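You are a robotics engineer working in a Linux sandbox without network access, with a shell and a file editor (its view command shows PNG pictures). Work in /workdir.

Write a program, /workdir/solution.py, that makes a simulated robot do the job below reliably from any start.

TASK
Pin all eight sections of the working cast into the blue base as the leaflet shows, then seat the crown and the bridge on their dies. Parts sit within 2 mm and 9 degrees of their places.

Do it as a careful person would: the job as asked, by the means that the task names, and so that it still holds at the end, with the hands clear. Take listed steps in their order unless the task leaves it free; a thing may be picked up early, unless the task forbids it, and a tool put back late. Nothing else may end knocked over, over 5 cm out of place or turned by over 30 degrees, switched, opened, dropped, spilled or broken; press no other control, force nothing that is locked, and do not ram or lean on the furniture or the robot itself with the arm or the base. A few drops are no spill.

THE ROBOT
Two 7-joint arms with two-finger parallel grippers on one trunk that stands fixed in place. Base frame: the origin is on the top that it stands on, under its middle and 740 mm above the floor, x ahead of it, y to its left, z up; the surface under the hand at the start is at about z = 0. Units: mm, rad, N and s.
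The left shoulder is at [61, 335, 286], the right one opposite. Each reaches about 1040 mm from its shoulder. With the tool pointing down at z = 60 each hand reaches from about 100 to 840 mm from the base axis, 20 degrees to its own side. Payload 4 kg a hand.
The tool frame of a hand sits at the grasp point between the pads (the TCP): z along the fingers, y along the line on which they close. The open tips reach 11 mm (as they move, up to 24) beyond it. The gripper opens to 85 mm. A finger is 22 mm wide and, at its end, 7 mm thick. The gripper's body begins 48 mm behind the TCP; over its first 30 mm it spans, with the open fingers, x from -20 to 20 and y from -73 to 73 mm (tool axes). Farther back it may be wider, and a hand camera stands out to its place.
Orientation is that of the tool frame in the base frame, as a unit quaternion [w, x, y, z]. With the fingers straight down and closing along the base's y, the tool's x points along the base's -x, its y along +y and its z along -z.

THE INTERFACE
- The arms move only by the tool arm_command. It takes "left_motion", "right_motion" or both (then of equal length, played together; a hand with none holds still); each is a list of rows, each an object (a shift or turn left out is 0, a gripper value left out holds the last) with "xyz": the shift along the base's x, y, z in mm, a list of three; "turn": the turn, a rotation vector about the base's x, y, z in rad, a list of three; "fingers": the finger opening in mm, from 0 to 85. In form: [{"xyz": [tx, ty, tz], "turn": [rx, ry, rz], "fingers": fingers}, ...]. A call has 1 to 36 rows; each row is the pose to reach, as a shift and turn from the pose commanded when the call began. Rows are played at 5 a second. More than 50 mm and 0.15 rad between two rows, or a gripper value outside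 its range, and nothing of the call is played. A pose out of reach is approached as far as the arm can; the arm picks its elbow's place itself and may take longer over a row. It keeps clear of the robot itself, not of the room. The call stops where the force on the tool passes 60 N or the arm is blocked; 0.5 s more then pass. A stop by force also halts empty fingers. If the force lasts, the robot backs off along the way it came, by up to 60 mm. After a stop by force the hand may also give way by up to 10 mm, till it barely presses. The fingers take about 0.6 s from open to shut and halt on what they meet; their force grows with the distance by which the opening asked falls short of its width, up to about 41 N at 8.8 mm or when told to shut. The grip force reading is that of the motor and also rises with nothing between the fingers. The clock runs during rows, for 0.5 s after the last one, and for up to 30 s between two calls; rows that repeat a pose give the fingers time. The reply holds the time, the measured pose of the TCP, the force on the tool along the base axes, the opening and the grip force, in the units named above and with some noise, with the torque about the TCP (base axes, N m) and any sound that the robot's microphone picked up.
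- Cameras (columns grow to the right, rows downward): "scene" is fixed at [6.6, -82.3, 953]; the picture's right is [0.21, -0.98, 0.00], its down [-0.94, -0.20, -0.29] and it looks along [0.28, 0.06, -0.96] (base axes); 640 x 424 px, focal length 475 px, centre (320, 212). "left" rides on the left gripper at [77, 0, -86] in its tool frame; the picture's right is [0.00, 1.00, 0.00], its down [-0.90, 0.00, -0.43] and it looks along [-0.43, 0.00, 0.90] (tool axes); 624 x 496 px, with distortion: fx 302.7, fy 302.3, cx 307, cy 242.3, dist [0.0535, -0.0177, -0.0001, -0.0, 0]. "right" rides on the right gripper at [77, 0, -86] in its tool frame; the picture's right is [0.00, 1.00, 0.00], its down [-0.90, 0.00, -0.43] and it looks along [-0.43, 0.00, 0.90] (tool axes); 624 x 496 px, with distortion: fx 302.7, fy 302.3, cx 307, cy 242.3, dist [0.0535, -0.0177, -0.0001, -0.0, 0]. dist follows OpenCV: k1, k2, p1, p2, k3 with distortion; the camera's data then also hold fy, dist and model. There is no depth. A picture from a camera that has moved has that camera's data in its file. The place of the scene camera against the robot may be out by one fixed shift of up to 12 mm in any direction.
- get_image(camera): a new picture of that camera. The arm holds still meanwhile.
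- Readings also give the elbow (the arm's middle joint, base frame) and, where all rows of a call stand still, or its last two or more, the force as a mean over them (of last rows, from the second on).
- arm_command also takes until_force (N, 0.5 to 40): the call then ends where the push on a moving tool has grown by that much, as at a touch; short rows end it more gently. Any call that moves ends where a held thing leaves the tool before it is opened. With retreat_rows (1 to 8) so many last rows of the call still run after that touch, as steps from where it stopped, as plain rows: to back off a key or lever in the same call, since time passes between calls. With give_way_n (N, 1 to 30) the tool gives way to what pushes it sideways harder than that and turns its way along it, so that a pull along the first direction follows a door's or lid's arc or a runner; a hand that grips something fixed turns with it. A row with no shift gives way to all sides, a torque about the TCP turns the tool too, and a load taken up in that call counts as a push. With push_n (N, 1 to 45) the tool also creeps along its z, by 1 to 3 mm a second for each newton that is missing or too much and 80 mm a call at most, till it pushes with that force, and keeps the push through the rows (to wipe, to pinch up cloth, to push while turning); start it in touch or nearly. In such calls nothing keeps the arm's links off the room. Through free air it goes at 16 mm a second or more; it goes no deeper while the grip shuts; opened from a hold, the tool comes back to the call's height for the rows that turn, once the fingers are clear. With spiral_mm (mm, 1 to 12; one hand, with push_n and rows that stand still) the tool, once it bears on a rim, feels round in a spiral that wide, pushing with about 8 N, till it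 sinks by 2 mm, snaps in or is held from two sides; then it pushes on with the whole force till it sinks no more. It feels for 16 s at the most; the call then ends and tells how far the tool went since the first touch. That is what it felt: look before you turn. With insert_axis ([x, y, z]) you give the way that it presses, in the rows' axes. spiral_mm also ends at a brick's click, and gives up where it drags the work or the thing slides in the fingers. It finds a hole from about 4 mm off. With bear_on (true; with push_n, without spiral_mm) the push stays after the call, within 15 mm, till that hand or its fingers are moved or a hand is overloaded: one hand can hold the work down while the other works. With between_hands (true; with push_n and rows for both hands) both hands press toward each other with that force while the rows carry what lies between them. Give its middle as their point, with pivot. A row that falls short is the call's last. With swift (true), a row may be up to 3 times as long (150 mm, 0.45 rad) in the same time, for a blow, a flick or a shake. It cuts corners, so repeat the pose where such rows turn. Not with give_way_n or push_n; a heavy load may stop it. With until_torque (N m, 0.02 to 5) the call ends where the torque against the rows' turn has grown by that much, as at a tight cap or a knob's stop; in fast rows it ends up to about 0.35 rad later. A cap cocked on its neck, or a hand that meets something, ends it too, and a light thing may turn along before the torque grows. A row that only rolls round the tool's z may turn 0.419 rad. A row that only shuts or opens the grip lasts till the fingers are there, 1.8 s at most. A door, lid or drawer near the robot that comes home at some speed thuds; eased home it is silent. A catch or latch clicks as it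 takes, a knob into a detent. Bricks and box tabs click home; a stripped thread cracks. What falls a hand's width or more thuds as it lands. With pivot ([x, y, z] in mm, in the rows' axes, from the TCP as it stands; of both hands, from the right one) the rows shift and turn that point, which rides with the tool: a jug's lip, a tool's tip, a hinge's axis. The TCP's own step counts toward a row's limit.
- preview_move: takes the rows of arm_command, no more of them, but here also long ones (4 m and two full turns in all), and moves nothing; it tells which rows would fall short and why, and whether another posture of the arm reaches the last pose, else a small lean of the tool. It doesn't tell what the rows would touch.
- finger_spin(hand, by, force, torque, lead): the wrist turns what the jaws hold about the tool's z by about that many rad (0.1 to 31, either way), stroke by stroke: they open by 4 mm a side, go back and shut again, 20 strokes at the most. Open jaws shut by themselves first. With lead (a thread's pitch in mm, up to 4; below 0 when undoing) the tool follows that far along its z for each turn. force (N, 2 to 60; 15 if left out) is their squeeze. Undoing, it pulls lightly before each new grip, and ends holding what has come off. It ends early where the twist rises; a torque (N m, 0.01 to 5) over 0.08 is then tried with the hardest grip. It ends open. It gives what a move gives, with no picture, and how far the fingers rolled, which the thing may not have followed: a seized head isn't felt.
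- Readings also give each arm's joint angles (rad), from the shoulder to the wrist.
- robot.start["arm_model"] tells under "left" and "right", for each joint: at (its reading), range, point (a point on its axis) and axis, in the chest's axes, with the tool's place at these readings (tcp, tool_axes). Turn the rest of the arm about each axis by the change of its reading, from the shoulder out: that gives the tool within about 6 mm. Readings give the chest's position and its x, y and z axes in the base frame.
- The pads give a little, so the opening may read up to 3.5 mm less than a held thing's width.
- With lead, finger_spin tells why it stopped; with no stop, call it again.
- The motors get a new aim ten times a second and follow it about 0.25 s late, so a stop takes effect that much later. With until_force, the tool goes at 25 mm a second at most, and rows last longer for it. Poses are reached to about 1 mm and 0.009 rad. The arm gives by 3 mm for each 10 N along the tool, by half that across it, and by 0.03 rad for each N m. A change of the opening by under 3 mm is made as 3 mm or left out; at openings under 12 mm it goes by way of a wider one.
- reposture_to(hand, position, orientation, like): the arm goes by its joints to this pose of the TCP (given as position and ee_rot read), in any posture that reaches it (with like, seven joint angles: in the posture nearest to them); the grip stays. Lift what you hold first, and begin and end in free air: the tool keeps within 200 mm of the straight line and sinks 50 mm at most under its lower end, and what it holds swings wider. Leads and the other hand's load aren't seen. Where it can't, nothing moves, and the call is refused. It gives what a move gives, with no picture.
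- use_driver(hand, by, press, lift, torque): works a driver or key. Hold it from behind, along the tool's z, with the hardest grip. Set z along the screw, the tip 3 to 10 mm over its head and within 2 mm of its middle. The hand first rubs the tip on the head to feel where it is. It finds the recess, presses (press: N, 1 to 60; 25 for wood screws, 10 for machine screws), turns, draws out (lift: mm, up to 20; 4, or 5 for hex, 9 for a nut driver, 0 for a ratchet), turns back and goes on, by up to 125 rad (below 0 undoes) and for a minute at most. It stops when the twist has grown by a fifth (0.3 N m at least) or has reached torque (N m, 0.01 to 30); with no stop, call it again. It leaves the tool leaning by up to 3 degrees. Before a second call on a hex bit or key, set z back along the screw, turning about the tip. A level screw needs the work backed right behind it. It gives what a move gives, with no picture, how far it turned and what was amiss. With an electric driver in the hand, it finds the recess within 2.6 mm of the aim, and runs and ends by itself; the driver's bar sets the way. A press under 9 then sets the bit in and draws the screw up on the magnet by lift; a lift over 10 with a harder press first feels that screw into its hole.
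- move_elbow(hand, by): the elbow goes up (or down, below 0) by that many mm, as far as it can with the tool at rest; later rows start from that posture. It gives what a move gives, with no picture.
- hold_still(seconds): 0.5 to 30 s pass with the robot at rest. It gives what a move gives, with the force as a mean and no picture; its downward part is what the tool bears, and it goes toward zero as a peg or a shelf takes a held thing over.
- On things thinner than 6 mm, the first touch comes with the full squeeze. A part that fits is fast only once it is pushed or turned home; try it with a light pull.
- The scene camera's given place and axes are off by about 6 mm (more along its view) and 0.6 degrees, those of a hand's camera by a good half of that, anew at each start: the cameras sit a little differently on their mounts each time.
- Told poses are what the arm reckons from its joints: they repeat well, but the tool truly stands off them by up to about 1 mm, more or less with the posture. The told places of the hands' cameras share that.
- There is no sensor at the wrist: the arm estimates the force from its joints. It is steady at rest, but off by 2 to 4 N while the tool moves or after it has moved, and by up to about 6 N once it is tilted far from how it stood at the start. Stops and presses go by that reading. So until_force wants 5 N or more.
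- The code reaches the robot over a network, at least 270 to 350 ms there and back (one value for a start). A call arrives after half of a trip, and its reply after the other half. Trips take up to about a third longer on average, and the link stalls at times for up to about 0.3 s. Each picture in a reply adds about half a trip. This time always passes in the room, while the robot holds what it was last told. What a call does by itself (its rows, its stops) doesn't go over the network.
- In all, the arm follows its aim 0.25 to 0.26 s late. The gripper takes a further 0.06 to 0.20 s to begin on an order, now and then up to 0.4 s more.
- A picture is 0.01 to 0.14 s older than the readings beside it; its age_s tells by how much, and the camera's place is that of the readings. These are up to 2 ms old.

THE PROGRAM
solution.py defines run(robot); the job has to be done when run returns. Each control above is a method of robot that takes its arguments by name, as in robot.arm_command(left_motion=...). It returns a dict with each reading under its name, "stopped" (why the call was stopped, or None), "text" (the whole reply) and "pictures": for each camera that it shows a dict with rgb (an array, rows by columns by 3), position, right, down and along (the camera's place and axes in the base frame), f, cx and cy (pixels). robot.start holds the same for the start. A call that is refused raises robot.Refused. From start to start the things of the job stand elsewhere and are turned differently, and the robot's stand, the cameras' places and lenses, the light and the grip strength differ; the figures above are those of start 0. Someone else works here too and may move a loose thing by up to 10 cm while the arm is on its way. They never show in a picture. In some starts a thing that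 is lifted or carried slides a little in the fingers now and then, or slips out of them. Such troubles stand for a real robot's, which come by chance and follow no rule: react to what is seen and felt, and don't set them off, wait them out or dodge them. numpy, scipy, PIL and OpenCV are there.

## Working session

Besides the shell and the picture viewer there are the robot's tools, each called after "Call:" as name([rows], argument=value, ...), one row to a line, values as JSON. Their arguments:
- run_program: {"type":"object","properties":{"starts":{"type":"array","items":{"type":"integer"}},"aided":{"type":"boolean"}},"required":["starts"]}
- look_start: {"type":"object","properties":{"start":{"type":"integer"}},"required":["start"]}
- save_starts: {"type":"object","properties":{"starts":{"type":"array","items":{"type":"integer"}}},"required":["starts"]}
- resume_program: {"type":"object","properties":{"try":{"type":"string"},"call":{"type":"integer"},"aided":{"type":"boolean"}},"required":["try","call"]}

Start 0 reads:
clock: 0.0
left_position: [447.2, 106.5, 323.7]
left_ee_rot: [0.0, 0.0, 1.0, 0.0]
left_force: [0.0, 0.0, 0.0]
left_ft_torque: [0.0, 0.0, 0.0]
left_finger_gap: 85.3
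left_grasp_force: 0.1
left_joint angles: [0.215, 0.37, -0.456, 1.389, 0.161, 1.421, 2.475]
left_elbow: [206.8, 304.0, 679.0]
right_position: [374.3, -267.9, 363.1]
right_ee_rot: [0.001, 0.001, 1.0, 0.001]
right_force: [0.0, 0.0, 0.0]
right_ft_torque: [0.0, 0.0, 0.0]
right_finger_gap: 85.3
right_grasp_force: 0.1
right_joint angles: [2.063, -0.506, 1.269, 1.688, 0.482, 1.609, 2.327]
right_elbow: [162.0, -499.9, 657.0]
chest position: [-0.1, -0.1, 285.8]
chest axes: [[1.0, 0.0, 0.0], [0.0, 1.0, 0.0], [0.0, 0.0, 1.0]]
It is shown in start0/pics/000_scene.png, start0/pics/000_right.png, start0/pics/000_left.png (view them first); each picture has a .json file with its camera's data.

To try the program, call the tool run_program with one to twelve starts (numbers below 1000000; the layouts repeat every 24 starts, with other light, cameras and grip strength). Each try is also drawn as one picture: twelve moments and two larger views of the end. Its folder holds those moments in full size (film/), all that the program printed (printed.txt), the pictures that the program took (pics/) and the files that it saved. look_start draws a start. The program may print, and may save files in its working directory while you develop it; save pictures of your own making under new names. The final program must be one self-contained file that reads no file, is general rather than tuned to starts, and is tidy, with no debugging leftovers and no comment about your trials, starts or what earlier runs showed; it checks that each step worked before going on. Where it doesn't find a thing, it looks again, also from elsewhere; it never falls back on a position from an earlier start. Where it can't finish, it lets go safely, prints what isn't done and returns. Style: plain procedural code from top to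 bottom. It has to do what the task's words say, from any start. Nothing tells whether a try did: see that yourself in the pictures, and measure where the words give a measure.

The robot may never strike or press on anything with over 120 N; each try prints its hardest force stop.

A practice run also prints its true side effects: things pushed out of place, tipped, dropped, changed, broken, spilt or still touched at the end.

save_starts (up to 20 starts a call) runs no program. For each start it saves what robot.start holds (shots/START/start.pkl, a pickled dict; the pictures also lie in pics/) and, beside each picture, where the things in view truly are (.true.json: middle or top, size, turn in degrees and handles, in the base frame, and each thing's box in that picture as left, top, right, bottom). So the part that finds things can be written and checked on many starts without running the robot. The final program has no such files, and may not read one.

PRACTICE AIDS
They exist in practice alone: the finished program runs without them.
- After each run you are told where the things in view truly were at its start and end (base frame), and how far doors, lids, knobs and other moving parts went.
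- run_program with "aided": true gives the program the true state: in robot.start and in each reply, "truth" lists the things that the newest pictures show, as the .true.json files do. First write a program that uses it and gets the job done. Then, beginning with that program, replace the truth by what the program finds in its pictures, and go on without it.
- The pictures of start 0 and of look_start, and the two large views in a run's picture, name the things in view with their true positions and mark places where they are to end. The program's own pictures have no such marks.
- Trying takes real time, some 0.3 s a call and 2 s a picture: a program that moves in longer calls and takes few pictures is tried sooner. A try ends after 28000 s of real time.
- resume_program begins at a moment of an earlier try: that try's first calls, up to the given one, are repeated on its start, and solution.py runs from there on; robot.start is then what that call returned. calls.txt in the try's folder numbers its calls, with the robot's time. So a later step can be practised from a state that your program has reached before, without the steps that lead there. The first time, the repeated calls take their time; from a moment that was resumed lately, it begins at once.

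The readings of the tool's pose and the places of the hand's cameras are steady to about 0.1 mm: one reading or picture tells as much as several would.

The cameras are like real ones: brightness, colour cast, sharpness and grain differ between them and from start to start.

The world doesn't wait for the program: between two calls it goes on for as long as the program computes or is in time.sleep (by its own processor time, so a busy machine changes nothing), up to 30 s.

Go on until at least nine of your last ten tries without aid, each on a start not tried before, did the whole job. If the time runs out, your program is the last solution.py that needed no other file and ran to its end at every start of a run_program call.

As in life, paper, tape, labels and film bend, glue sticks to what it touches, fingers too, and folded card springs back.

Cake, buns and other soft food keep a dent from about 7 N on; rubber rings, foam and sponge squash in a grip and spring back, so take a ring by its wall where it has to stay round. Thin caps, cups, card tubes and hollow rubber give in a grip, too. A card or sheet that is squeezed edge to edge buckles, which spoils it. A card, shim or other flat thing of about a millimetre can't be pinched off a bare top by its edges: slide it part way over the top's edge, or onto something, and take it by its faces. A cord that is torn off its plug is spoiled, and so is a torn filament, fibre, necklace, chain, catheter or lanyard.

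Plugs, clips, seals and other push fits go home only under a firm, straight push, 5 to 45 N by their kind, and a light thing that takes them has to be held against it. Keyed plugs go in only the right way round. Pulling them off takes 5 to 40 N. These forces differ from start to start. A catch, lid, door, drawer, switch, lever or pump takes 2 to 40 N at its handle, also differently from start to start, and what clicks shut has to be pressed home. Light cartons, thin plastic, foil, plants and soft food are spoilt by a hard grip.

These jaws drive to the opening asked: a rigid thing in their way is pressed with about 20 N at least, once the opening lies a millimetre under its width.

```bash
cd /workdir; ls -laR . | head -50; cat start0/pics/*.json; nproc; free -g; python3 -V; pip list 2>/dev/null | head -50
```

```text
.:
total 16
drwxr-xr-x  4 agent agent 4096 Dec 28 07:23 .
drwxr-xr-x 22 root  root  4096 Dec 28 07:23 ..
drwxr-xr-x  2 agent agent 4096 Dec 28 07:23 pics
drwxr-xr-x  3 agent agent 4096 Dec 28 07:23 start0

./pics:
total 8
drwxr-xr-x 2 agent agent 4096 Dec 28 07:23 .
drwxr-xr-x 4 agent agent 4096 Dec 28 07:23 ..

./start0:
total 12
drwxr-xr-x 3 agent agent 4096 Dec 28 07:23 .
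drwxr-xr-x 4 agent agent 4096 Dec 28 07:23 ..
drwxr-xr-x 2 agent agent 4096 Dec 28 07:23 pics

./start0/pics:
total 1184
drwxr-xr-x 2 agent agent   4096 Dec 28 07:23 .
drwxr-xr-x 3 agent agent   4096 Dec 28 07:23 ..
-rw-r--r-- 1 agent agent    271 Jan  1  1970 000_left.json
-rw-r--r-- 1 agent agent 366464 Jan  1  1970 000_left.png
-rw-r--r-- 1 agent agent    270 Jan  1  1970 000_right.json
-rw-r--r-- 1 agent agent 436084 Jan  1  1970 000_right.png
-rw-r--r-- 1 agent agent    191 Jan  1  1970 000_scene.json
-rw-r--r-- 1 agent agent 381451 Jan  1  1970 000_scene.png
{"position": [370.9, 106.3, 409.8], "right": [-0.0009, 1.0, -0.0011], "down": [0.9023, 0.0013, 0.4312], "along": [0.4312, -0.0006, -0.9023], "f": 302.7, "cx": 307.0, "cy": 242.3, "fy": 302.3, "dist": [0.0535, -0.0177, -0.0001, -0.0, 0], "model": "radial", "age_s": 0.021}{"position": [296.7, -267.3, 449.0], "right": [0.0014, 1.0, 0.0002], "down": [0.9019, -0.0014, 0.4318], "along": [0.4318, -0.0004, -0.9019], "f": 302.7, "cx": 307.0, "cy": 242.3, "fy": 302.3, "dist": [0.0535, -0.0177, -0.0001, -0.0, 0], "model": "radial", "age_s": 0.03}{"position": [6.6, -82.3, 953.0], "right": [0.2055, -0.9787, 0.0], "down": [-0.9374, -0.1969, -0.2872], "along": [0.281, 0.059, -0.9579], "f": 475.3, "cx": 320.0, "cy": 212.0, "age_s": 0.037}2
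               total        used        free      shared  buff/cache   available
Mem:               3           0           3           0           0           3
Swap:              0           0           0
Python 3.13.15
```

View /workdir/start0/pics/000_scene.png

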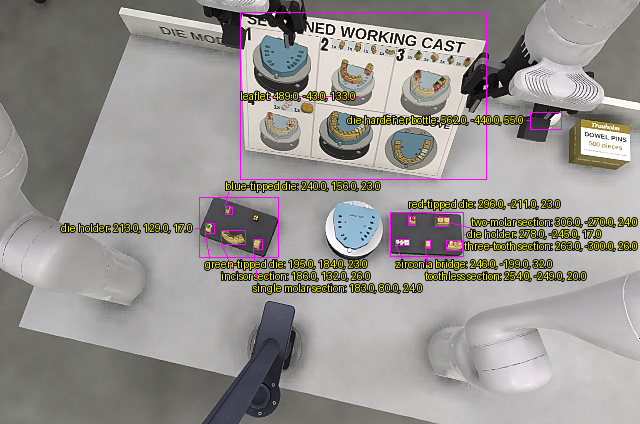

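View /workdir/start0/pics/000_left.png

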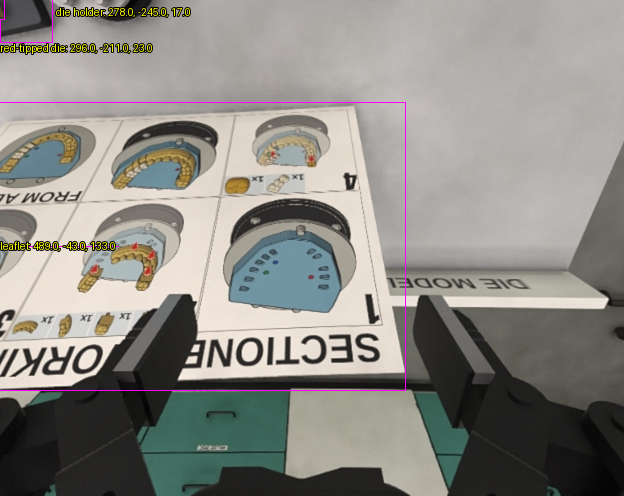

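View /workdir/start0/pics/000_right.png

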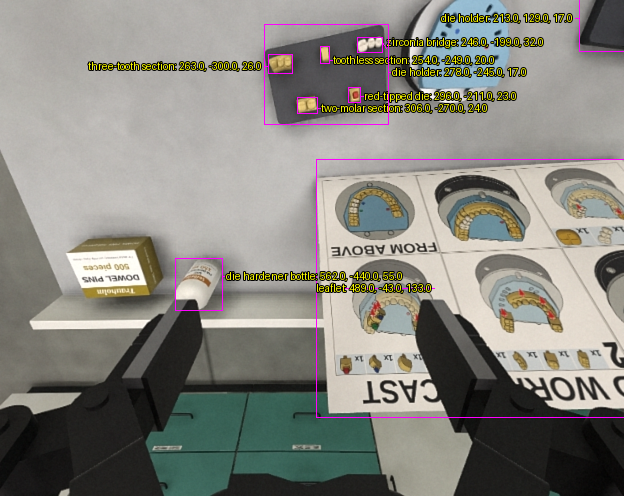

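Call:
save_starts(starts=[0,1,2,3,4,5,6,7,8,9,10,11])

```text
shots/0: start.pkl, pics/000_scene.true.json, pics/000_right.true.json, pics/000_left.true.json
shots/1: start.pkl, pics/000_scene.true.json, pics/000_right.true.json, pics/000_left.true.json
shots/2: start.pkl, pics/000_scene.true.json, pics/000_right.true.json, pics/000_left.true.json
shots/3: start.pkl, pics/000_scene.true.json, pics/000_right.true.json, pics/000_left.true.json
shots/4: start.pkl, pics/000_scene.true.json, pics/000_right.true.json, pics/000_left.true.json
shots/5: start.pkl, pics/000_scene.true.json, pics/000_right.true.json, pics/000_left.true.json
shots/6: start.pkl, pics/000_scene.true.json, pics/000_right.true.json, pics/000_left.true.json
shots/7: start.pkl, pics/000_scene.true.json, pics/000_right.true.json, pics/000_left.true.json
shots/8: start.pkl, pics/000_scene.true.json, pics/000_right.true.json, pics/000_left.true.json
shots/9: start.pkl, pics/000_scene.true.json, pics/000_right.true.json, pics/000_left.true.json
shots/10: start.pkl, pics/000_scene.true.json, pics/000_right.true.json, pics/000_left.true.json
shots/11: start.pkl, pics/000_scene.true.json, pics/000_right.true.json, pics/000_left.true.json
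```

Call:
look_start(start=1)

```text
clock: 0.0
left_position: [425.7, 478.2, 277.4]
left_ee_rot: [0.001, 0.0, 1.0, 0.0]
left_force: [0.0, 0.0, 0.0]
left_ft_torque: [0.0, 0.0, 0.0]
left_finger_gap: 85.1
left_grasp_force: 0.0
left_joint angles: [0.344, 0.318, 0.977, 1.709, -0.276, 1.262, -2.447]
left_elbow: [191.1, 292.0, 684.1]
right_position: [373.5, 41.3, 305.4]
right_ee_rot: [-0.001, 0.001, 1.0, -0.001]
right_force: [0.0, 0.0, 0.0]
right_ft_torque: [0.0, 0.0, 0.0]
right_finger_gap: 85.1
right_grasp_force: 0.1
right_joint angles: [0.916, 0.431, 0.08, 1.309, -0.035, 1.403, 2.302]
right_elbow: [172.0, -192.9, 667.9]
chest position: [-0.0, -0.0, 285.8]
chest axes: [[1.0, 0.0, 0.0], [0.0, 1.0, 0.0], [0.0, 0.0, 1.0]]
pictures: runs/002_start1/pics/000_scene.png, runs/002_start1/pics/000_right.png, runs/002_start1/pics/000_left.png
```

```bash
cd /workdir; ls -R shots/0; for f in shots/0/pics/*.true.json; do echo $f; cat $f; echo; done; python3 -c "
import pickle
d=pickle.load(open('shots/0/start.pkl','rb'))
for k,v in d.items():
    if k=='pictures':
        for c,p in v.items(): print(c,{a:(b if a!='rgb' else b.shape) for a,b in p.items()})
    else: print(k,repr(v))
"
```

```text
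shots/0:
pics
start.pkl

shots/0/pics:
000_left.json
000_left.png
000_left.true.json
000_right.json
000_right.png
000_right.true.json
000_scene.json
000_scene.png
000_scene.true.json
shots/0/pics/000_left.true.json
{"time_s": 0.0, "things": [{"name": "green-tipped die", "centre": [195.0, 184.0, 23.0], "size": [12.0, 15.0, 32.0], "yaw": -97.0, "tilt": 0, "foot_top_z": [7.0, 39.0]}, {"name": "incisor section", "centre": [186.0, 132.0, 26.0], "size": [49.0, 22.0, 37.0], "yaw": -97.0, "tilt": 0, "foot_top_z": [7.0, 44.0]}, {"name": "single molar section", "centre": [183.0, 80.0, 24.0], "size": [11.0, 15.0, 34.0], "yaw": -97.0, "tilt": 0, "foot_top_z": [7.0, 41.0]}, {"name": "blue-tipped die", "centre": [240.0, 156.0, 23.0], "size": [9.0, 15.0, 32.0], "yaw": -97.0, "tilt": 0, "foot_top_z": [7.0, 39.0]}, {"name": "zirconia bridge", "centre": [246.0, -199.0, 32.0], "size": [28.0, 13.0, 9.0], "yaw": -80.0, "tilt": 0, "foot_top_z": [28.0, 37.0]}, {"name": "toothless section", "centre": [254.0, -249.0, 20.0], "size": [8.0, 15.0, 26.0], "yaw": -80.0, "tilt": 0, "foot_top_z": [7.0, 33.0]}, {"name": "three-tooth section", "centre": [263.0, -300.0, 26.0], "size": [28.0, 16.0, 37.0], "yaw": -80.0, "tilt": 0, "foot_top_z": [7.0, 44.0]}, {"name": "red-tipped die", "centre": [296.0, -211.0, 23.0], "size": [12.0, 15.0, 32.0], "yaw": -80.0, "tilt": 0, "foot_top_z": [7.0, 39.0], "box": [-18, -3, 4, 19]}, {"name": "two-molar section", "centre": [306.0, -270.0, 24.0], "size": [23.0, 15.0, 34.0], "yaw": -80.0, "tilt": 0, "foot_top_z": [7.0, 41.0]}, {"name": "leaflet", "centre": [489.0, -43.0, 133.0], "size": [420.0, 193.0, 265.0], "yaw": -87.0, "tilt": 0, "foot_top_z": [0.0, 265.0], "box": [-18, 102, 405, 390]}, {"name": "die holder", "centre": [278.0, -245.0, 17.0], "size": [142.0, 84.0, 33.0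], "yaw": -80.0, "tilt": 0, "foot_top_z": [0.0, 33.0], "box": [-18, -16, 52, 42]}, {"name": "die holder", "centre": [213.0, 129.0, 17.0], "size": [142.0, 84.0, 33.0], "yaw": -97.0, "tilt": 0, "foot_top_z": [0.0, 33.0]}, {"name": "die hardener bottle", "centre": [562.0, -440.0, 55.0], "size": [48.0, 46.0, 110.0], "yaw": -96.0, "tilt": 0, "foot_top_z": [0.0, 110.0]}]}
shots/0/pics/000_right.true.json
{"time_s": 0.0, "things": [{"name": "green-tipped die", "centre": [195.0, 184.0, 23.0], "size": [12.0, 15.0, 32.0], "yaw": -97.0, "tilt": 0, "foot_top_z": [7.0, 39.0]}, {"name": "incisor section", "centre": [186.0, 132.0, 26.0], "size": [49.0, 22.0, 37.0], "yaw": -97.0, "tilt": 0, "foot_top_z": [7.0, 44.0]}, {"name": "single molar section", "centre": [183.0, 80.0, 24.0], "size": [11.0, 15.0, 34.0], "yaw": -97.0, "tilt": 0, "foot_top_z": [7.0, 41.0]}, {"name": "blue-tipped die", "centre": [240.0, 156.0, 23.0], "size": [9.0, 15.0, 32.0], "yaw": -97.0, "tilt": 0, "foot_top_z": [7.0, 39.0]}, {"name": "zirconia bridge", "centre": [246.0, -199.0, 32.0], "size": [28.0, 13.0, 9.0], "yaw": -80.0, "tilt": 0, "foot_top_z": [28.0, 37.0], "box": [357, 37, 382, 52]}, {"name": "toothless section", "centre": [254.0, -249.0, 20.0], "size": [8.0, 15.0, 26.0], "yaw": -80.0, "tilt": 0, "foot_top_z": [7.0, 33.0], "box": [320, 46, 329, 63]}, {"name": "three-tooth section", "centre": [263.0, -300.0, 26.0], "size": [28.0, 16.0, 37.0], "yaw": -80.0, "tilt": 0, "foot_top_z": [7.0, 44.0], "box": [268, 54, 292, 73]}, {"name": "red-tipped die", "centre": [296.0, -211.0, 23.0], "size": [12.0, 15.0, 32.0], "yaw": -80.0, "tilt": 0, "foot_top_z": [7.0, 39.0], "box": [348, 87, 360, 102]}, {"name": "two-molar section", "centre": [306.0, -270.0, 24.0], "size": [23.0, 15.0, 34.0], "yaw": -80.0, "tilt": 0, "foot_top_z":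 [7.0, 41.0], "box": [297, 97, 317, 113]}, {"name": "leaflet", "centre": [489.0, -43.0, 133.0], "size": [420.0, 193.0, 265.0], "yaw": -87.0, "tilt": 0, "foot_top_z": [0.0, 265.0], "box": [316, 159, 632, 417]}, {"name": "die holder", "centre": [278.0, -245.0, 17.0], "size": [142.0, 84.0, 33.0], "yaw": -80.0, "tilt": 0, "foot_top_z": [0.0, 33.0], "box": [264, 24, 388, 124]}, {"name": "die holder", "centre": [213.0, 129.0, 17.0], "size": [142.0, 84.0, 33.0], "yaw": -97.0, "tilt": 0, "foot_top_z": [0.0, 33.0], "box": [579, -16, 632, 51]}, {"name": "die hardener bottle", "centre": [562.0, -440.0, 55.0], "size": [48.0, 46.0, 110.0], "yaw": -96.0, "tilt": 0, "foot_top_z": [0.0, 110.0], "box": [175, 258, 222, 310]}]}
shots/0/pics/000_scene.true.json
{"time_s": 0.0, "things": [{"name": "green-tipped die", "centre": [195.0, 184.0, 23.0], "size": [12.0, 15.0, 32.0], "yaw": -97.0, "tilt": 0, "foot_top_z": [7.0, 39.0], "box": [205, 223, 214, 233]}, {"name": "incisor section", "centre": [186.0, 132.0, 26.0], "size": [49.0, 22.0, 37.0], "yaw": -97.0, "tilt": 0, "foot_top_z": [7.0, 44.0], "box": [221, 230, 245, 244]}, {"name": "single molar section", "centre": [183.0, 80.0, 24.0], "size": [11.0, 15.0, 34.0], "yaw": -97.0, "tilt": 0, "foot_top_z": [7.0, 41.0], "box": [253, 239, 262, 249]}, {"name": "blue-tipped die", "centre": [240.0, 156.0, 23.0], "size": [9.0, 15.0, 32.0], "yaw": -97.0, "tilt": 0, "foot_top_z": [7.0, 39.0], "box": [225, 206, 232, 214]}, {"name": "zirconia bridge", "centre": [246.0, -199.0, 32.0], "size": [28.0, 13.0, 9.0], "yaw": -80.0, "tilt": 0, "foot_top_z": [28.0, 37.0], "box": [395, 239, 409, 245]}, {"name": "toothless section", "centre": [254.0, -249.0, 20.0], "size": [8.0, 15.0, 26.0], "yaw": -80.0, "tilt": 0, "foot_top_z": [7.0, 33.0], "box": [425, 240, 430, 248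]}, {"name": "three-tooth section", "centre": [263.0, -300.0, 26.0], "size": [28.0, 16.0, 37.0], "yaw": -80.0, "tilt": 0, "foot_top_z": [7.0, 44.0], "box": [446, 240, 462, 250]}, {"name": "red-tipped die", "centre": [296.0, -211.0, 23.0], "size": [12.0, 15.0, 32.0], "yaw": -80.0, "tilt": 0, "foot_top_z": [7.0, 39.0], "box": [408, 216, 415, 225]}, {"name": "two-molar section", "centre": [306.0, -270.0, 24.0], "size": [23.0, 15.0, 34.0], "yaw": -80.0, "tilt": 0, "foot_top_z": [7.0, 41.0], "box": [435, 217, 449, 226]}, {"name": "leaflet", "centre": [489.0, -43.0, 133.0], "size": [420.0, 193.0, 265.0], "yaw": -87.0, "tilt": 0, "foot_top_z": [0.0, 265.0], "box": [240, 12, 486, 179]}, {"name": "die holder", "centre": [278.0, -245.0, 17.0], "size": [142.0, 84.0, 33.0], "yaw": -80.0, "tilt": 0, "foot_top_z": [0.0, 33.0], "box": [390, 212, 463, 256]}, {"name": "die holder", "centre": [213.0, 129.0, 17.0], "size": [142.0, 84.0, 33.0], "yaw": -97.0, "tilt": 0, "foot_top_z": [0.0, 33.0], "box": [199, 197, 278, 257]}, {"name": "die hardener bottle", "centre": [562.0, -440.0, 55.0], "size": [48.0, 46.0, 110.0], "yaw": -96.0, "tilt": 0, "foot_top_z": [0.0, 110.0], "box": [530, 112, 561, 129]}]}
stopped None
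text 'clock: 0.0\nleft_position: [447.2, 106.5, 323.7]\nleft_ee_rot: [0.0, 0.0, 1.0, 0.0]\nleft_force: [0.0, 0.0, 0.0]\nleft_ft_torque: [0.0, 0.0, 0.0]\nleft_finger_gap: 85.3\nleft_grasp_force: 0.1\nleft_joint angles: [0.215, 0.37, -0.456, 1.389, 0.161, 1.421, 2.475]\nleft_elbow: [206.8, 304.0, 679.0]\nright_position: [374.3, -267.9, 363.1]\nright_ee_rot: [0.001, 0.001, 1.0, 0.001]\nright_force: [0.0, 0.0, 0.0]\nright_ft_torque: [0.0, 0.0, 0.0]\nright_finger_gap: 85.3\nright_grasp_force: 0.1\nright_joint angles: [2.063, -0.506, 1.269, 1.688, 0.482, 1.609, 2.327]\nright_elbow: [162.0, -499.9, 657.0]\nchest position: [-0.1, -0.1, 285.8]\nchest axes: [[1.0, 0.0, 0.0], [0.0, 1.0, 0.0], [0.0, 0.0, 1.0]]'
clock 0.0
left_position [447.2, 106.5, 323.7]
left_ee_rot [0.0, 0.0, 1.0, 0.0]
left_force [0.0, 0.0, 0.0]
left_ft_torque [0.0, 0.0, 0.0]
left_finger_gap 85.3
left_grasp_force 0.1
left_joint angles [0.215, 0.37, -0.456, 1.389, 0.161, 1.421, 2.475]
left_elbow [206.8, 304.0, 679.0]
right_position [374.3, -267.9, 363.1]
right_ee_rot [0.001, 0.001, 1.0, 0.001]
right_force [0.0, 0.0, 0.0]
right_ft_torque [0.0, 0.0, 0.0]
right_finger_gap 85.3
right_grasp_force 0.1
right_joint angles [2.063, -0.506, 1.269, 1.688, 0.482, 1.609, 2.327]
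right_elbow [162.0, -499.9, 657.0]
chest position [-0.1, -0.1, 285.8]
chest axes [[1.0, 0.0, 0.0], [0.0, 1.0, 0.0], [0.0, 0.0, 1.0]]
scene {'position': array([  6.6, -82.3, 953. ]), 'right': array([ 0.2055, -0.9787,  0.    ]), 'down': array([-0.9374, -0.1969, -0.2872]), 'along': array([ 0.281 ,  0.059 , -0.9579]), 'f': 475.3, 'cx': 320.0, 'cy': 212.0, 'age_s': 0.037, 'rgb': (424, 640, 3)}
right {'position': array([ 296.7, -267.3,  449. ]), 'right': array([1.4e-03, 1.0e+00, 2.0e-04]), 'down': array([ 0.9019, -0.0014,  0.4318]), 'along': array([ 4.318e-01, -4.000e-04, -9.019e-01]), 'f': 302.7, 'cx': 307.0, 'cy': 242.3, 'fy': 302.3, 'dist': array([ 0.0535, -0.0177, -0.0001, -0.    ,  0.    ]), 'model': 'radial', 'age_s': 0.03, 'rgb': (496, 624, 3)}
left {'position': array([370.9, 106.3, 409.8]), 'right': array([-9.0e-04,  1.0e+00, -1.1e-03]), 'down': array([0.9023, 0.0013, 0.4312]), 'along': array([ 4.312e-01, -6.000e-04, -9.023e-01]), 'f': 302.7, 'cx': 307.0, 'cy': 242.3, 'fy': 302.3, 'dist': array([ 0.0535, -0.0177, -0.0001, -0.    ,  0.    ]), 'model': 'radial', 'age_s': 0.021, 'rgb': (496, 624, 3)}
arm_model {'left': {'at': [0.2152, 0.36914, -0.45466, 1.38841, 0.16144, 1.4207, 2.47435], 'range': [[-3.05433, 3.05433], [-2.19911, 2.19911], [-3.05433, 3.05433], [0.03491, 2.53073], [-3.05433, 3.05433], [-2.04204, 2.04204], [-3.05433, 3.05433]], 'point': [[60.0, 330.0, -128.3], [61.1, 335.3, 0.0], [136.7, 325.3, 196.2], [207.1, 304.0, 393.5], [365.2, 171.5, 363.3], [447.4, 106.5, 347.4], [447.3, 106.4, 180.0]], 'axis': [[0.0, 0.0, -1.0], [0.2135, 0.9769, 0.0], [0.3526, -0.077, 0.9326], [0.5919, 0.7902, -0.1585], [0.7767, -0.6118, -0.1497], [0.6189, 0.7855, 0.0004], [0.0002, 0.0004, -1.0]], 'slides': [False, False, False, False, False, False, False], 'tcp': [447.3, 106.5, 37.9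], 'tool_axes': [[-1.0, 0.0, -0.0002], [0.0, 1.0, 0.0004], [0.0002, 0.0004, -1.0]]}, 'right': {'at': [2.06246, -0.50597, 1.26885, 1.68791, 0.48119, 1.61007, 2.32705], 'range': [[-3.05433, 3.05433], [-2.19911, 2.19911], [-3.05433, 3.05433], [0.03491, 2.53073], [-3.05433, 3.05433], [-2.04204, 2.04204], [-3.05433, 3.05433]], 'point': [[60.0, -330.0, -128.3], [64.7, -327.5, 0.0], [118.5, -414.3, 184.1], [162.5, -500.4, 371.0], [301.5, -345.4, 382.5], [374.2, -268.5, 386.9], [374.2, -268.1, 219.4]], 'axis': [[0.0, 0.0, 1.0], [-0.8815, -0.4722, 0.0], [-0.2288, 0.4272, -0.8747], [-0.6564, 0.5958, 0.4627], [-0.6872, -0.7253, -0.041], [-0.7259, 0.6878, 0.0004], [-0.0009, -0.0015, 1.0]], 'slides': [False, False, False, False, False, False, False], 'tcp': [374.3, -267.9, 77.4], 'tool_axes': [[-1.0, 0.0021, -0.0009], [0.0021, 1.0, 0.0015], [0.0009, 0.0015, -1.0]]}}
```

View /workdir/runs/002_start1/pics/000_scene.png

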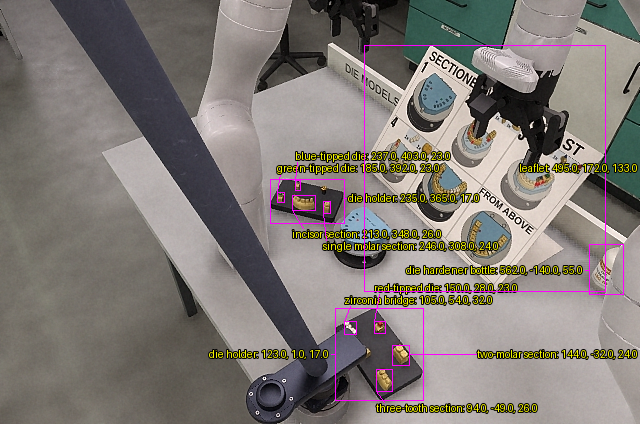

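Call:
save_starts(starts=[12,13,14,15,16,17,18,19,20,21,22,23])

```text
shots/12: start.pkl, pics/000_scene.true.json, pics/000_right.true.json, pics/000_left.true.json
shots/13: start.pkl, pics/000_scene.true.json, pics/000_right.true.json, pics/000_left.true.json
shots/14: start.pkl, pics/000_scene.true.json, pics/000_right.true.json, pics/000_left.true.json
shots/15: start.pkl, pics/000_scene.true.json, pics/000_right.true.json, pics/000_left.true.json
shots/16: start.pkl, pics/000_scene.true.json, pics/000_right.true.json, pics/000_left.true.json
shots/17: start.pkl, pics/000_scene.true.json, pics/000_right.true.json, pics/000_left.true.json
shots/18: start.pkl, pics/000_scene.true.json, pics/000_right.true.json, pics/000_left.true.json
shots/19: start.pkl, pics/000_scene.true.json, pics/000_right.true.json, pics/000_left.true.json
shots/20: start.pkl, pics/000_scene.true.json, pics/000_right.true.json, pics/000_left.true.json
shots/21: start.pkl, pics/000_scene.true.json, pics/000_right.true.json, pics/000_left.true.json
shots/22: start.pkl, pics/000_scene.true.json, pics/000_right.true.json, pics/000_left.true.json
shots/23: start.pkl, pics/000_scene.true.json, pics/000_right.true.json, pics/000_left.true.json
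```

```bash
cd /workdir; mkdir -p v; cat > mont.py <<'E'
import pickle,cv2,numpy as np,sys
ims=[pickle.load(open(f'shots/{s}/start.pkl','rb'))['pictures']['scene']['rgb'] for s in range(24)]
for k in range(4):
    g=[ims[k*6+i].copy() for i in range(6)]
    for i,x in enumerate(g): cv2.putText(x,str(k*6+i),(5,25),0,1,(255,0,0),2)
    m=np.vstack([np.hstack(g[:3]),np.hstack(g[3:])])
    cv2.imwrite(f'v/scenes{k}.png',m[:,:,::-1])
import json
for s in range(24):
    d=pickle.load(open(f'shots/{s}/start.pkl','rb'))
    p=d['pictures']['scene']
    print(s,p['position'],p['along'],p['f'],p['rgb'].shape,d['pictures']['left']['f'],d['pictures']['left']['rgb'].shape,d['pictures']['right']['f'], d['left_position'],d['right_position'],d['chest position'])
    t=json.load(open(f'shots/{s}/pics/000_scene.true.json'))['things']
    print('   ',[(x['name'][:10],x['centre'],x['yaw']) for x in t if x['name'] in('die holder','leaflet')], len(t))
E
python3 mont.py
```

```text
0 [  6.6 -82.3 953. ] [ 0.281   0.059  -0.9579] 475.3 (424, 640, 3) 302.7 (496, 624, 3) 302.7 [447.2, 106.5, 323.7] [374.3, -267.9, 363.1] [-0.1, -0.1, 285.8]
    [('leaflet', [489.0, -43.0, 133.0], -87.0), ('die holder', [278.0, -245.0, 17.0], -80.0), ('die holder', [213.0, 129.0, 17.0], -97.0)] 13
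1 [-194.8 -281.6  789.9] [ 0.4015  0.5586 -0.7258] 503.9 (424, 640, 3) 302.7 (496, 624, 3) 302.7 [425.7, 478.2, 277.4] [373.5, 41.3, 305.4] [-0.0, -0.0, 285.8]
    [('leaflet', [495.0, 172.0, 133.0], -94.0), ('die holder', [235.0, 365.0, 17.0], -54.0), ('die holder', [123.0, 1.0, 17.0], -96.0)] 13
2 [-720.3  593.7 1245.4] [ 0.5766 -0.5136 -0.6354] 582.5 (424, 640, 3) 302.7 (496, 624, 3) 302.7 [459.3, -16.2, 370.7] [354.4, -461.8, 366.8] [0.1, 0.0, 285.9]
    [('leaflet', [435.0, -204.0, 133.0], -80.0), ('die holder', [217.0, -396.0, 17.0], -91.0)] 12
3 [-260.   287.8  780.6] [ 0.4812 -0.5422 -0.6888] 454.9 (424, 640, 3) 302.7 (496, 624, 3) 302.7 [457.4, -47.5, 370.9] [421.0, -623.6, 304.1] [0.0, 0.1, 285.9]
    [('leaflet', [393.0, -213.0, 133.0], -91.0)] 11
4 [-364.1  110.3  671.3] [ 0.6709 -0.4427 -0.5949] 525.9 (424, 640, 3) 302.7 (496, 624, 3) 302.7 [454.5, -69.1, 370.9] [346.0, -522.6, 359.4] [-0.2, -0.0, 285.9]
    [('leaflet', [383.0, -87.0, 133.0], -58.0), ('die holder', [335.0, -394.0, 17.0], -10.0)] 13
5 [  836.4 -1278.3   386.8] [-0.5179  0.8378 -0.1725] 582.5 (424, 640, 3) 302.7 (496, 624, 3) 302.7 [454.6, -68.8, 370.4] [425.0, -510.7, 323.4] [-0.1, -0.1, 285.8]
    [('leaflet', [332.0, 23.0, 133.0], -38.0), ('die holder', [254.0, -342.0, 17.0], -40.0)] 11
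6 [ -78.  -137.6  976.5] [ 0.2744  0.157  -0.9487] 399.8 (424, 640, 3) 302.7 (496, 624, 3) 302.7 [436.9, 143.9, 322.2] [497.2, -219.5, 287.7] [-0.1, -0.0, 285.7]
    [('leaflet', [461.0, -131.0, 133.0], -99.0), ('die holder', [213.0, 115.0, 17.0], -101.0)] 11
7 [  726.4 -1273.8   435.3] [-0.4607  0.857  -0.231 ] 582.5 (424, 640, 3) 302.7 (496, 624, 3) 302.7 [452.3, -82.8, 363.7] [436.4, -482.3, 267.2] [0.0, -0.1, 285.7]
    [('leaflet', [388.0, -32.0, 133.0], -45.0), ('die holder', [408.0, -336.0, 17.0], -31.0)] 12
8 [ -56.9 -134.3  976.5] [ 0.2274 -0.0935 -0.9693] 497.1 (424, 640, 3) 302.7 (496, 624, 3) 302.7 [455.7, -59.4, 370.4] [511.1, -532.0, 270.1] [0.2, -0.1, 285.7]
    [('leaflet', [466.0, -237.0, 133.0], -87.0), ('die holder', [263.0, -364.0, 17.0], -114.0), ('die holder', [202.0, -65.0, 17.0], -73.0)] 15
9 [-53.3  41.7 973.5] [ 0.1915 -0.2258 -0.9552] 415.8 (424, 640, 3) 302.7 (496, 624, 3) 302.7 [536.2, -89.7, 286.6] [403.4, -448.1, 322.1] [-0.1, 0.1, 285.8]
    [('leaflet', [434.0, -195.0, 133.0], -99.0), ('die holder', [192.0, -407.0, 17.0], -87.0)] 11
10 [ -50.5 -125.1  986.7] [ 0.2627 -0.0877 -0.9609] 471.5 (424, 640, 3) 302.7 (496, 624, 3) 302.7 [458.9, -27.7, 371.2] [474.9, -542.7, 317.0] [0.0, 0.1, 285.9]
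    [('leaflet', [460.0, -234.0, 133.0], -97.0), ('die holder', [248.0, -430.0, 17.0], -68.0), ('die holder', [248.0, -27.0, 17.0], -71.0)] 13
11 [ 375.6 -874.2  734. ] [-0.2622  0.6801 -0.6846] 582.5 (424, 640, 3) 302.7 (496, 624, 3) 302.7 [459.5, -24.4, 371.4] [418.3, -468.1, 280.3] [0.1, 0.0, 286.0]
    [('leaflet', [379.0, -29.0, 133.0], -47.0), ('die holder', [270.0, -406.0, 17.0], -11.0)] 13
12 [ -23.1 -308.7  934.8] [ 0.3665  0.1071 -0.9242] 450.7 (424, 640, 3) 302.7 (496, 624, 3) 302.7 [457.4, -44.0, 370.8] [378.4, -580.0, 350.7] [0.0, -0.0, 285.6]
    [('leaflet', [422.0, -30.0, 133.0], -43.0), ('die holder', [277.0, -312.0, 17.0], -9.0)] 12
13 [-217.4  280.6  603.7] [ 0.5635 -0.6248 -0.5404] 575.3 (424, 640, 3) 302.7 (496, 624, 3) 302.7 [542.3, -36.7, 281.5] [436.7, -478.7, 316.0] [-0.0, 0.2, 285.8]
    [('leaflet', [467.0, -238.0, 133.0], -93.0), ('die holder', [244.0, -413.0, 17.0], -89.0), ('die holder', [240.0, -44.0, 17.0], -117.0)] 15
14 [ -55.9 -145.1 1003.3] [ 0.3127  0.0706 -0.9472] 434.6 (424, 640, 3) 302.7 (496, 624, 3) 302.7 [459.4, 22.0, 371.0] [425.6, -494.8, 354.1] [0.0, -0.0, 285.8]
    [('leaflet', [458.0, -199.0, 133.0], -89.0), ('die holder', [221.0, 62.0, 17.0], -83.0), ('die holder', [207.0, -309.0, 17.0], -126.0)] 13
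15 [-122.7   -3.4 1277.9] [ 0.3414 -0.1728 -0.9239] 582.5 (424, 640, 3) 302.7 (496, 624, 3) 302.7 [452.1, -84.6, 318.1] [350.2, -465.8, 360.5] [-0.1, 0.1, 285.9]
    [('leaflet', [490.0, -189.0, 133.0], -93.0), ('die holder', [308.0, -395.0, 17.0], -96.0), ('die holder', [146.0, -95.0, 17.0], -100.0)] 13
16 [-285.9   15.9  693.1] [ 0.6157 -0.378  -0.6914] 582.5 (424, 640, 3) 302.7 (496, 624, 3) 302.7 [459.1, -28.6, 370.8] [411.9, -629.9, 268.5] [-0.0, -0.1, 285.8]
    [('leaflet', [367.0, -19.0, 133.0], -48.0), ('die holder', [365.0, -301.0, 17.0], -13.0)] 13
17 [-55.6 141.6 965.9] [ 0.2071 -0.177  -0.9622] 422.4 (424, 640, 3) 302.7 (496, 624, 3) 302.7 [459.1, 23.8, 371.2] [400.0, -368.0, 319.3] [0.1, 0.1, 285.7]
    [('leaflet', [465.0, -47.0, 133.0], -105.0), ('die holder', [176.0, -249.0, 17.0], -101.0)] 12
18 [-40.6  16.4 920.8] [ 0.2705  0.2898 -0.9181] 405.5 (424, 640, 3) 302.7 (496, 624, 3) 302.7 [399.6, 452.4, 334.4] [370.5, 64.1, 241.3] [-0.1, -0.1, 285.7]
    [('leaflet', [477.0, 187.0, 133.0], -81.0), ('die holder', [215.0, 56.0, 17.0], -120.0), ('die holder', [271.0, 430.0, 17.0], -76.0)] 15
19 [-29.9 273.8 922.1] [ 0.325  -0.4871 -0.8106] 401.2 (424, 640, 3) 302.7 (496, 624, 3) 302.7 [542.2, 26.8, 298.8] [461.9, -570.7, 335.5] [-0.0, 0.1, 285.7]
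    [('leaflet', [491.0, 9.0, 133.0], -93.0)] 11
20 [ -7.4  29.4 979.7] [ 0.2923  0.2557 -0.9215] 481.7 (424, 640, 3) 302.7 (496, 624, 3) 302.7 [386.5, 478.5, 336.1] [374.5, 38.0, 358.6] [-0.0, 0.0, 285.6]
    [('leaflet', [484.0, 153.0, 133.0], -85.0), ('die holder', [277.0, 373.0, 17.0], -73.0), ('die holder', [168.0, 13.0, 17.0], -94.0)] 14
21 [-162.5 -180.8 1016.8] [ 0.3928  0.0656 -0.9173] 446.0 (424, 640, 3) 302.7 (496, 624, 3) 302.7 [459.1, -25.3, 370.8] [440.8, -609.9, 301.3] [-0.0, -0.2, 285.7]
    [('leaflet', [468.0, -200.0, 133.0], -90.0), ('die holder', [282.0, -365.0, 17.0], -115.0)] 11
22 [  15.3  130.4 1016.9] [ 0.1755  0.0257 -0.9841] 441.4 (424, 640, 3) 302.7 (496, 624, 3) 302.7 [356.2, 516.1, 340.1] [373.7, 47.5, 316.9] [0.0, 0.1, 285.9]
    [('leaflet', [510.0, 144.0, 133.0], -89.0), ('die holder', [295.0, 392.0, 17.0], -121.0), ('die holder', [149.0, 48.0, 17.0], -90.0)] 13
23 [-386.6  -90.9  703.3] [ 0.7126 -0.1914 -0.675 ] 550.3 (424, 640, 3) 302.7 (496, 624, 3) 302.7 [539.6, -62.2, 289.3] [437.4, -461.2, 300.1] [0.1, -0.1, 285.7]
    [('leaflet', [381.0, 7.0, 133.0], -37.0), ('die holder', [403.0, -346.0, 17.0], -53.0)] 14
```

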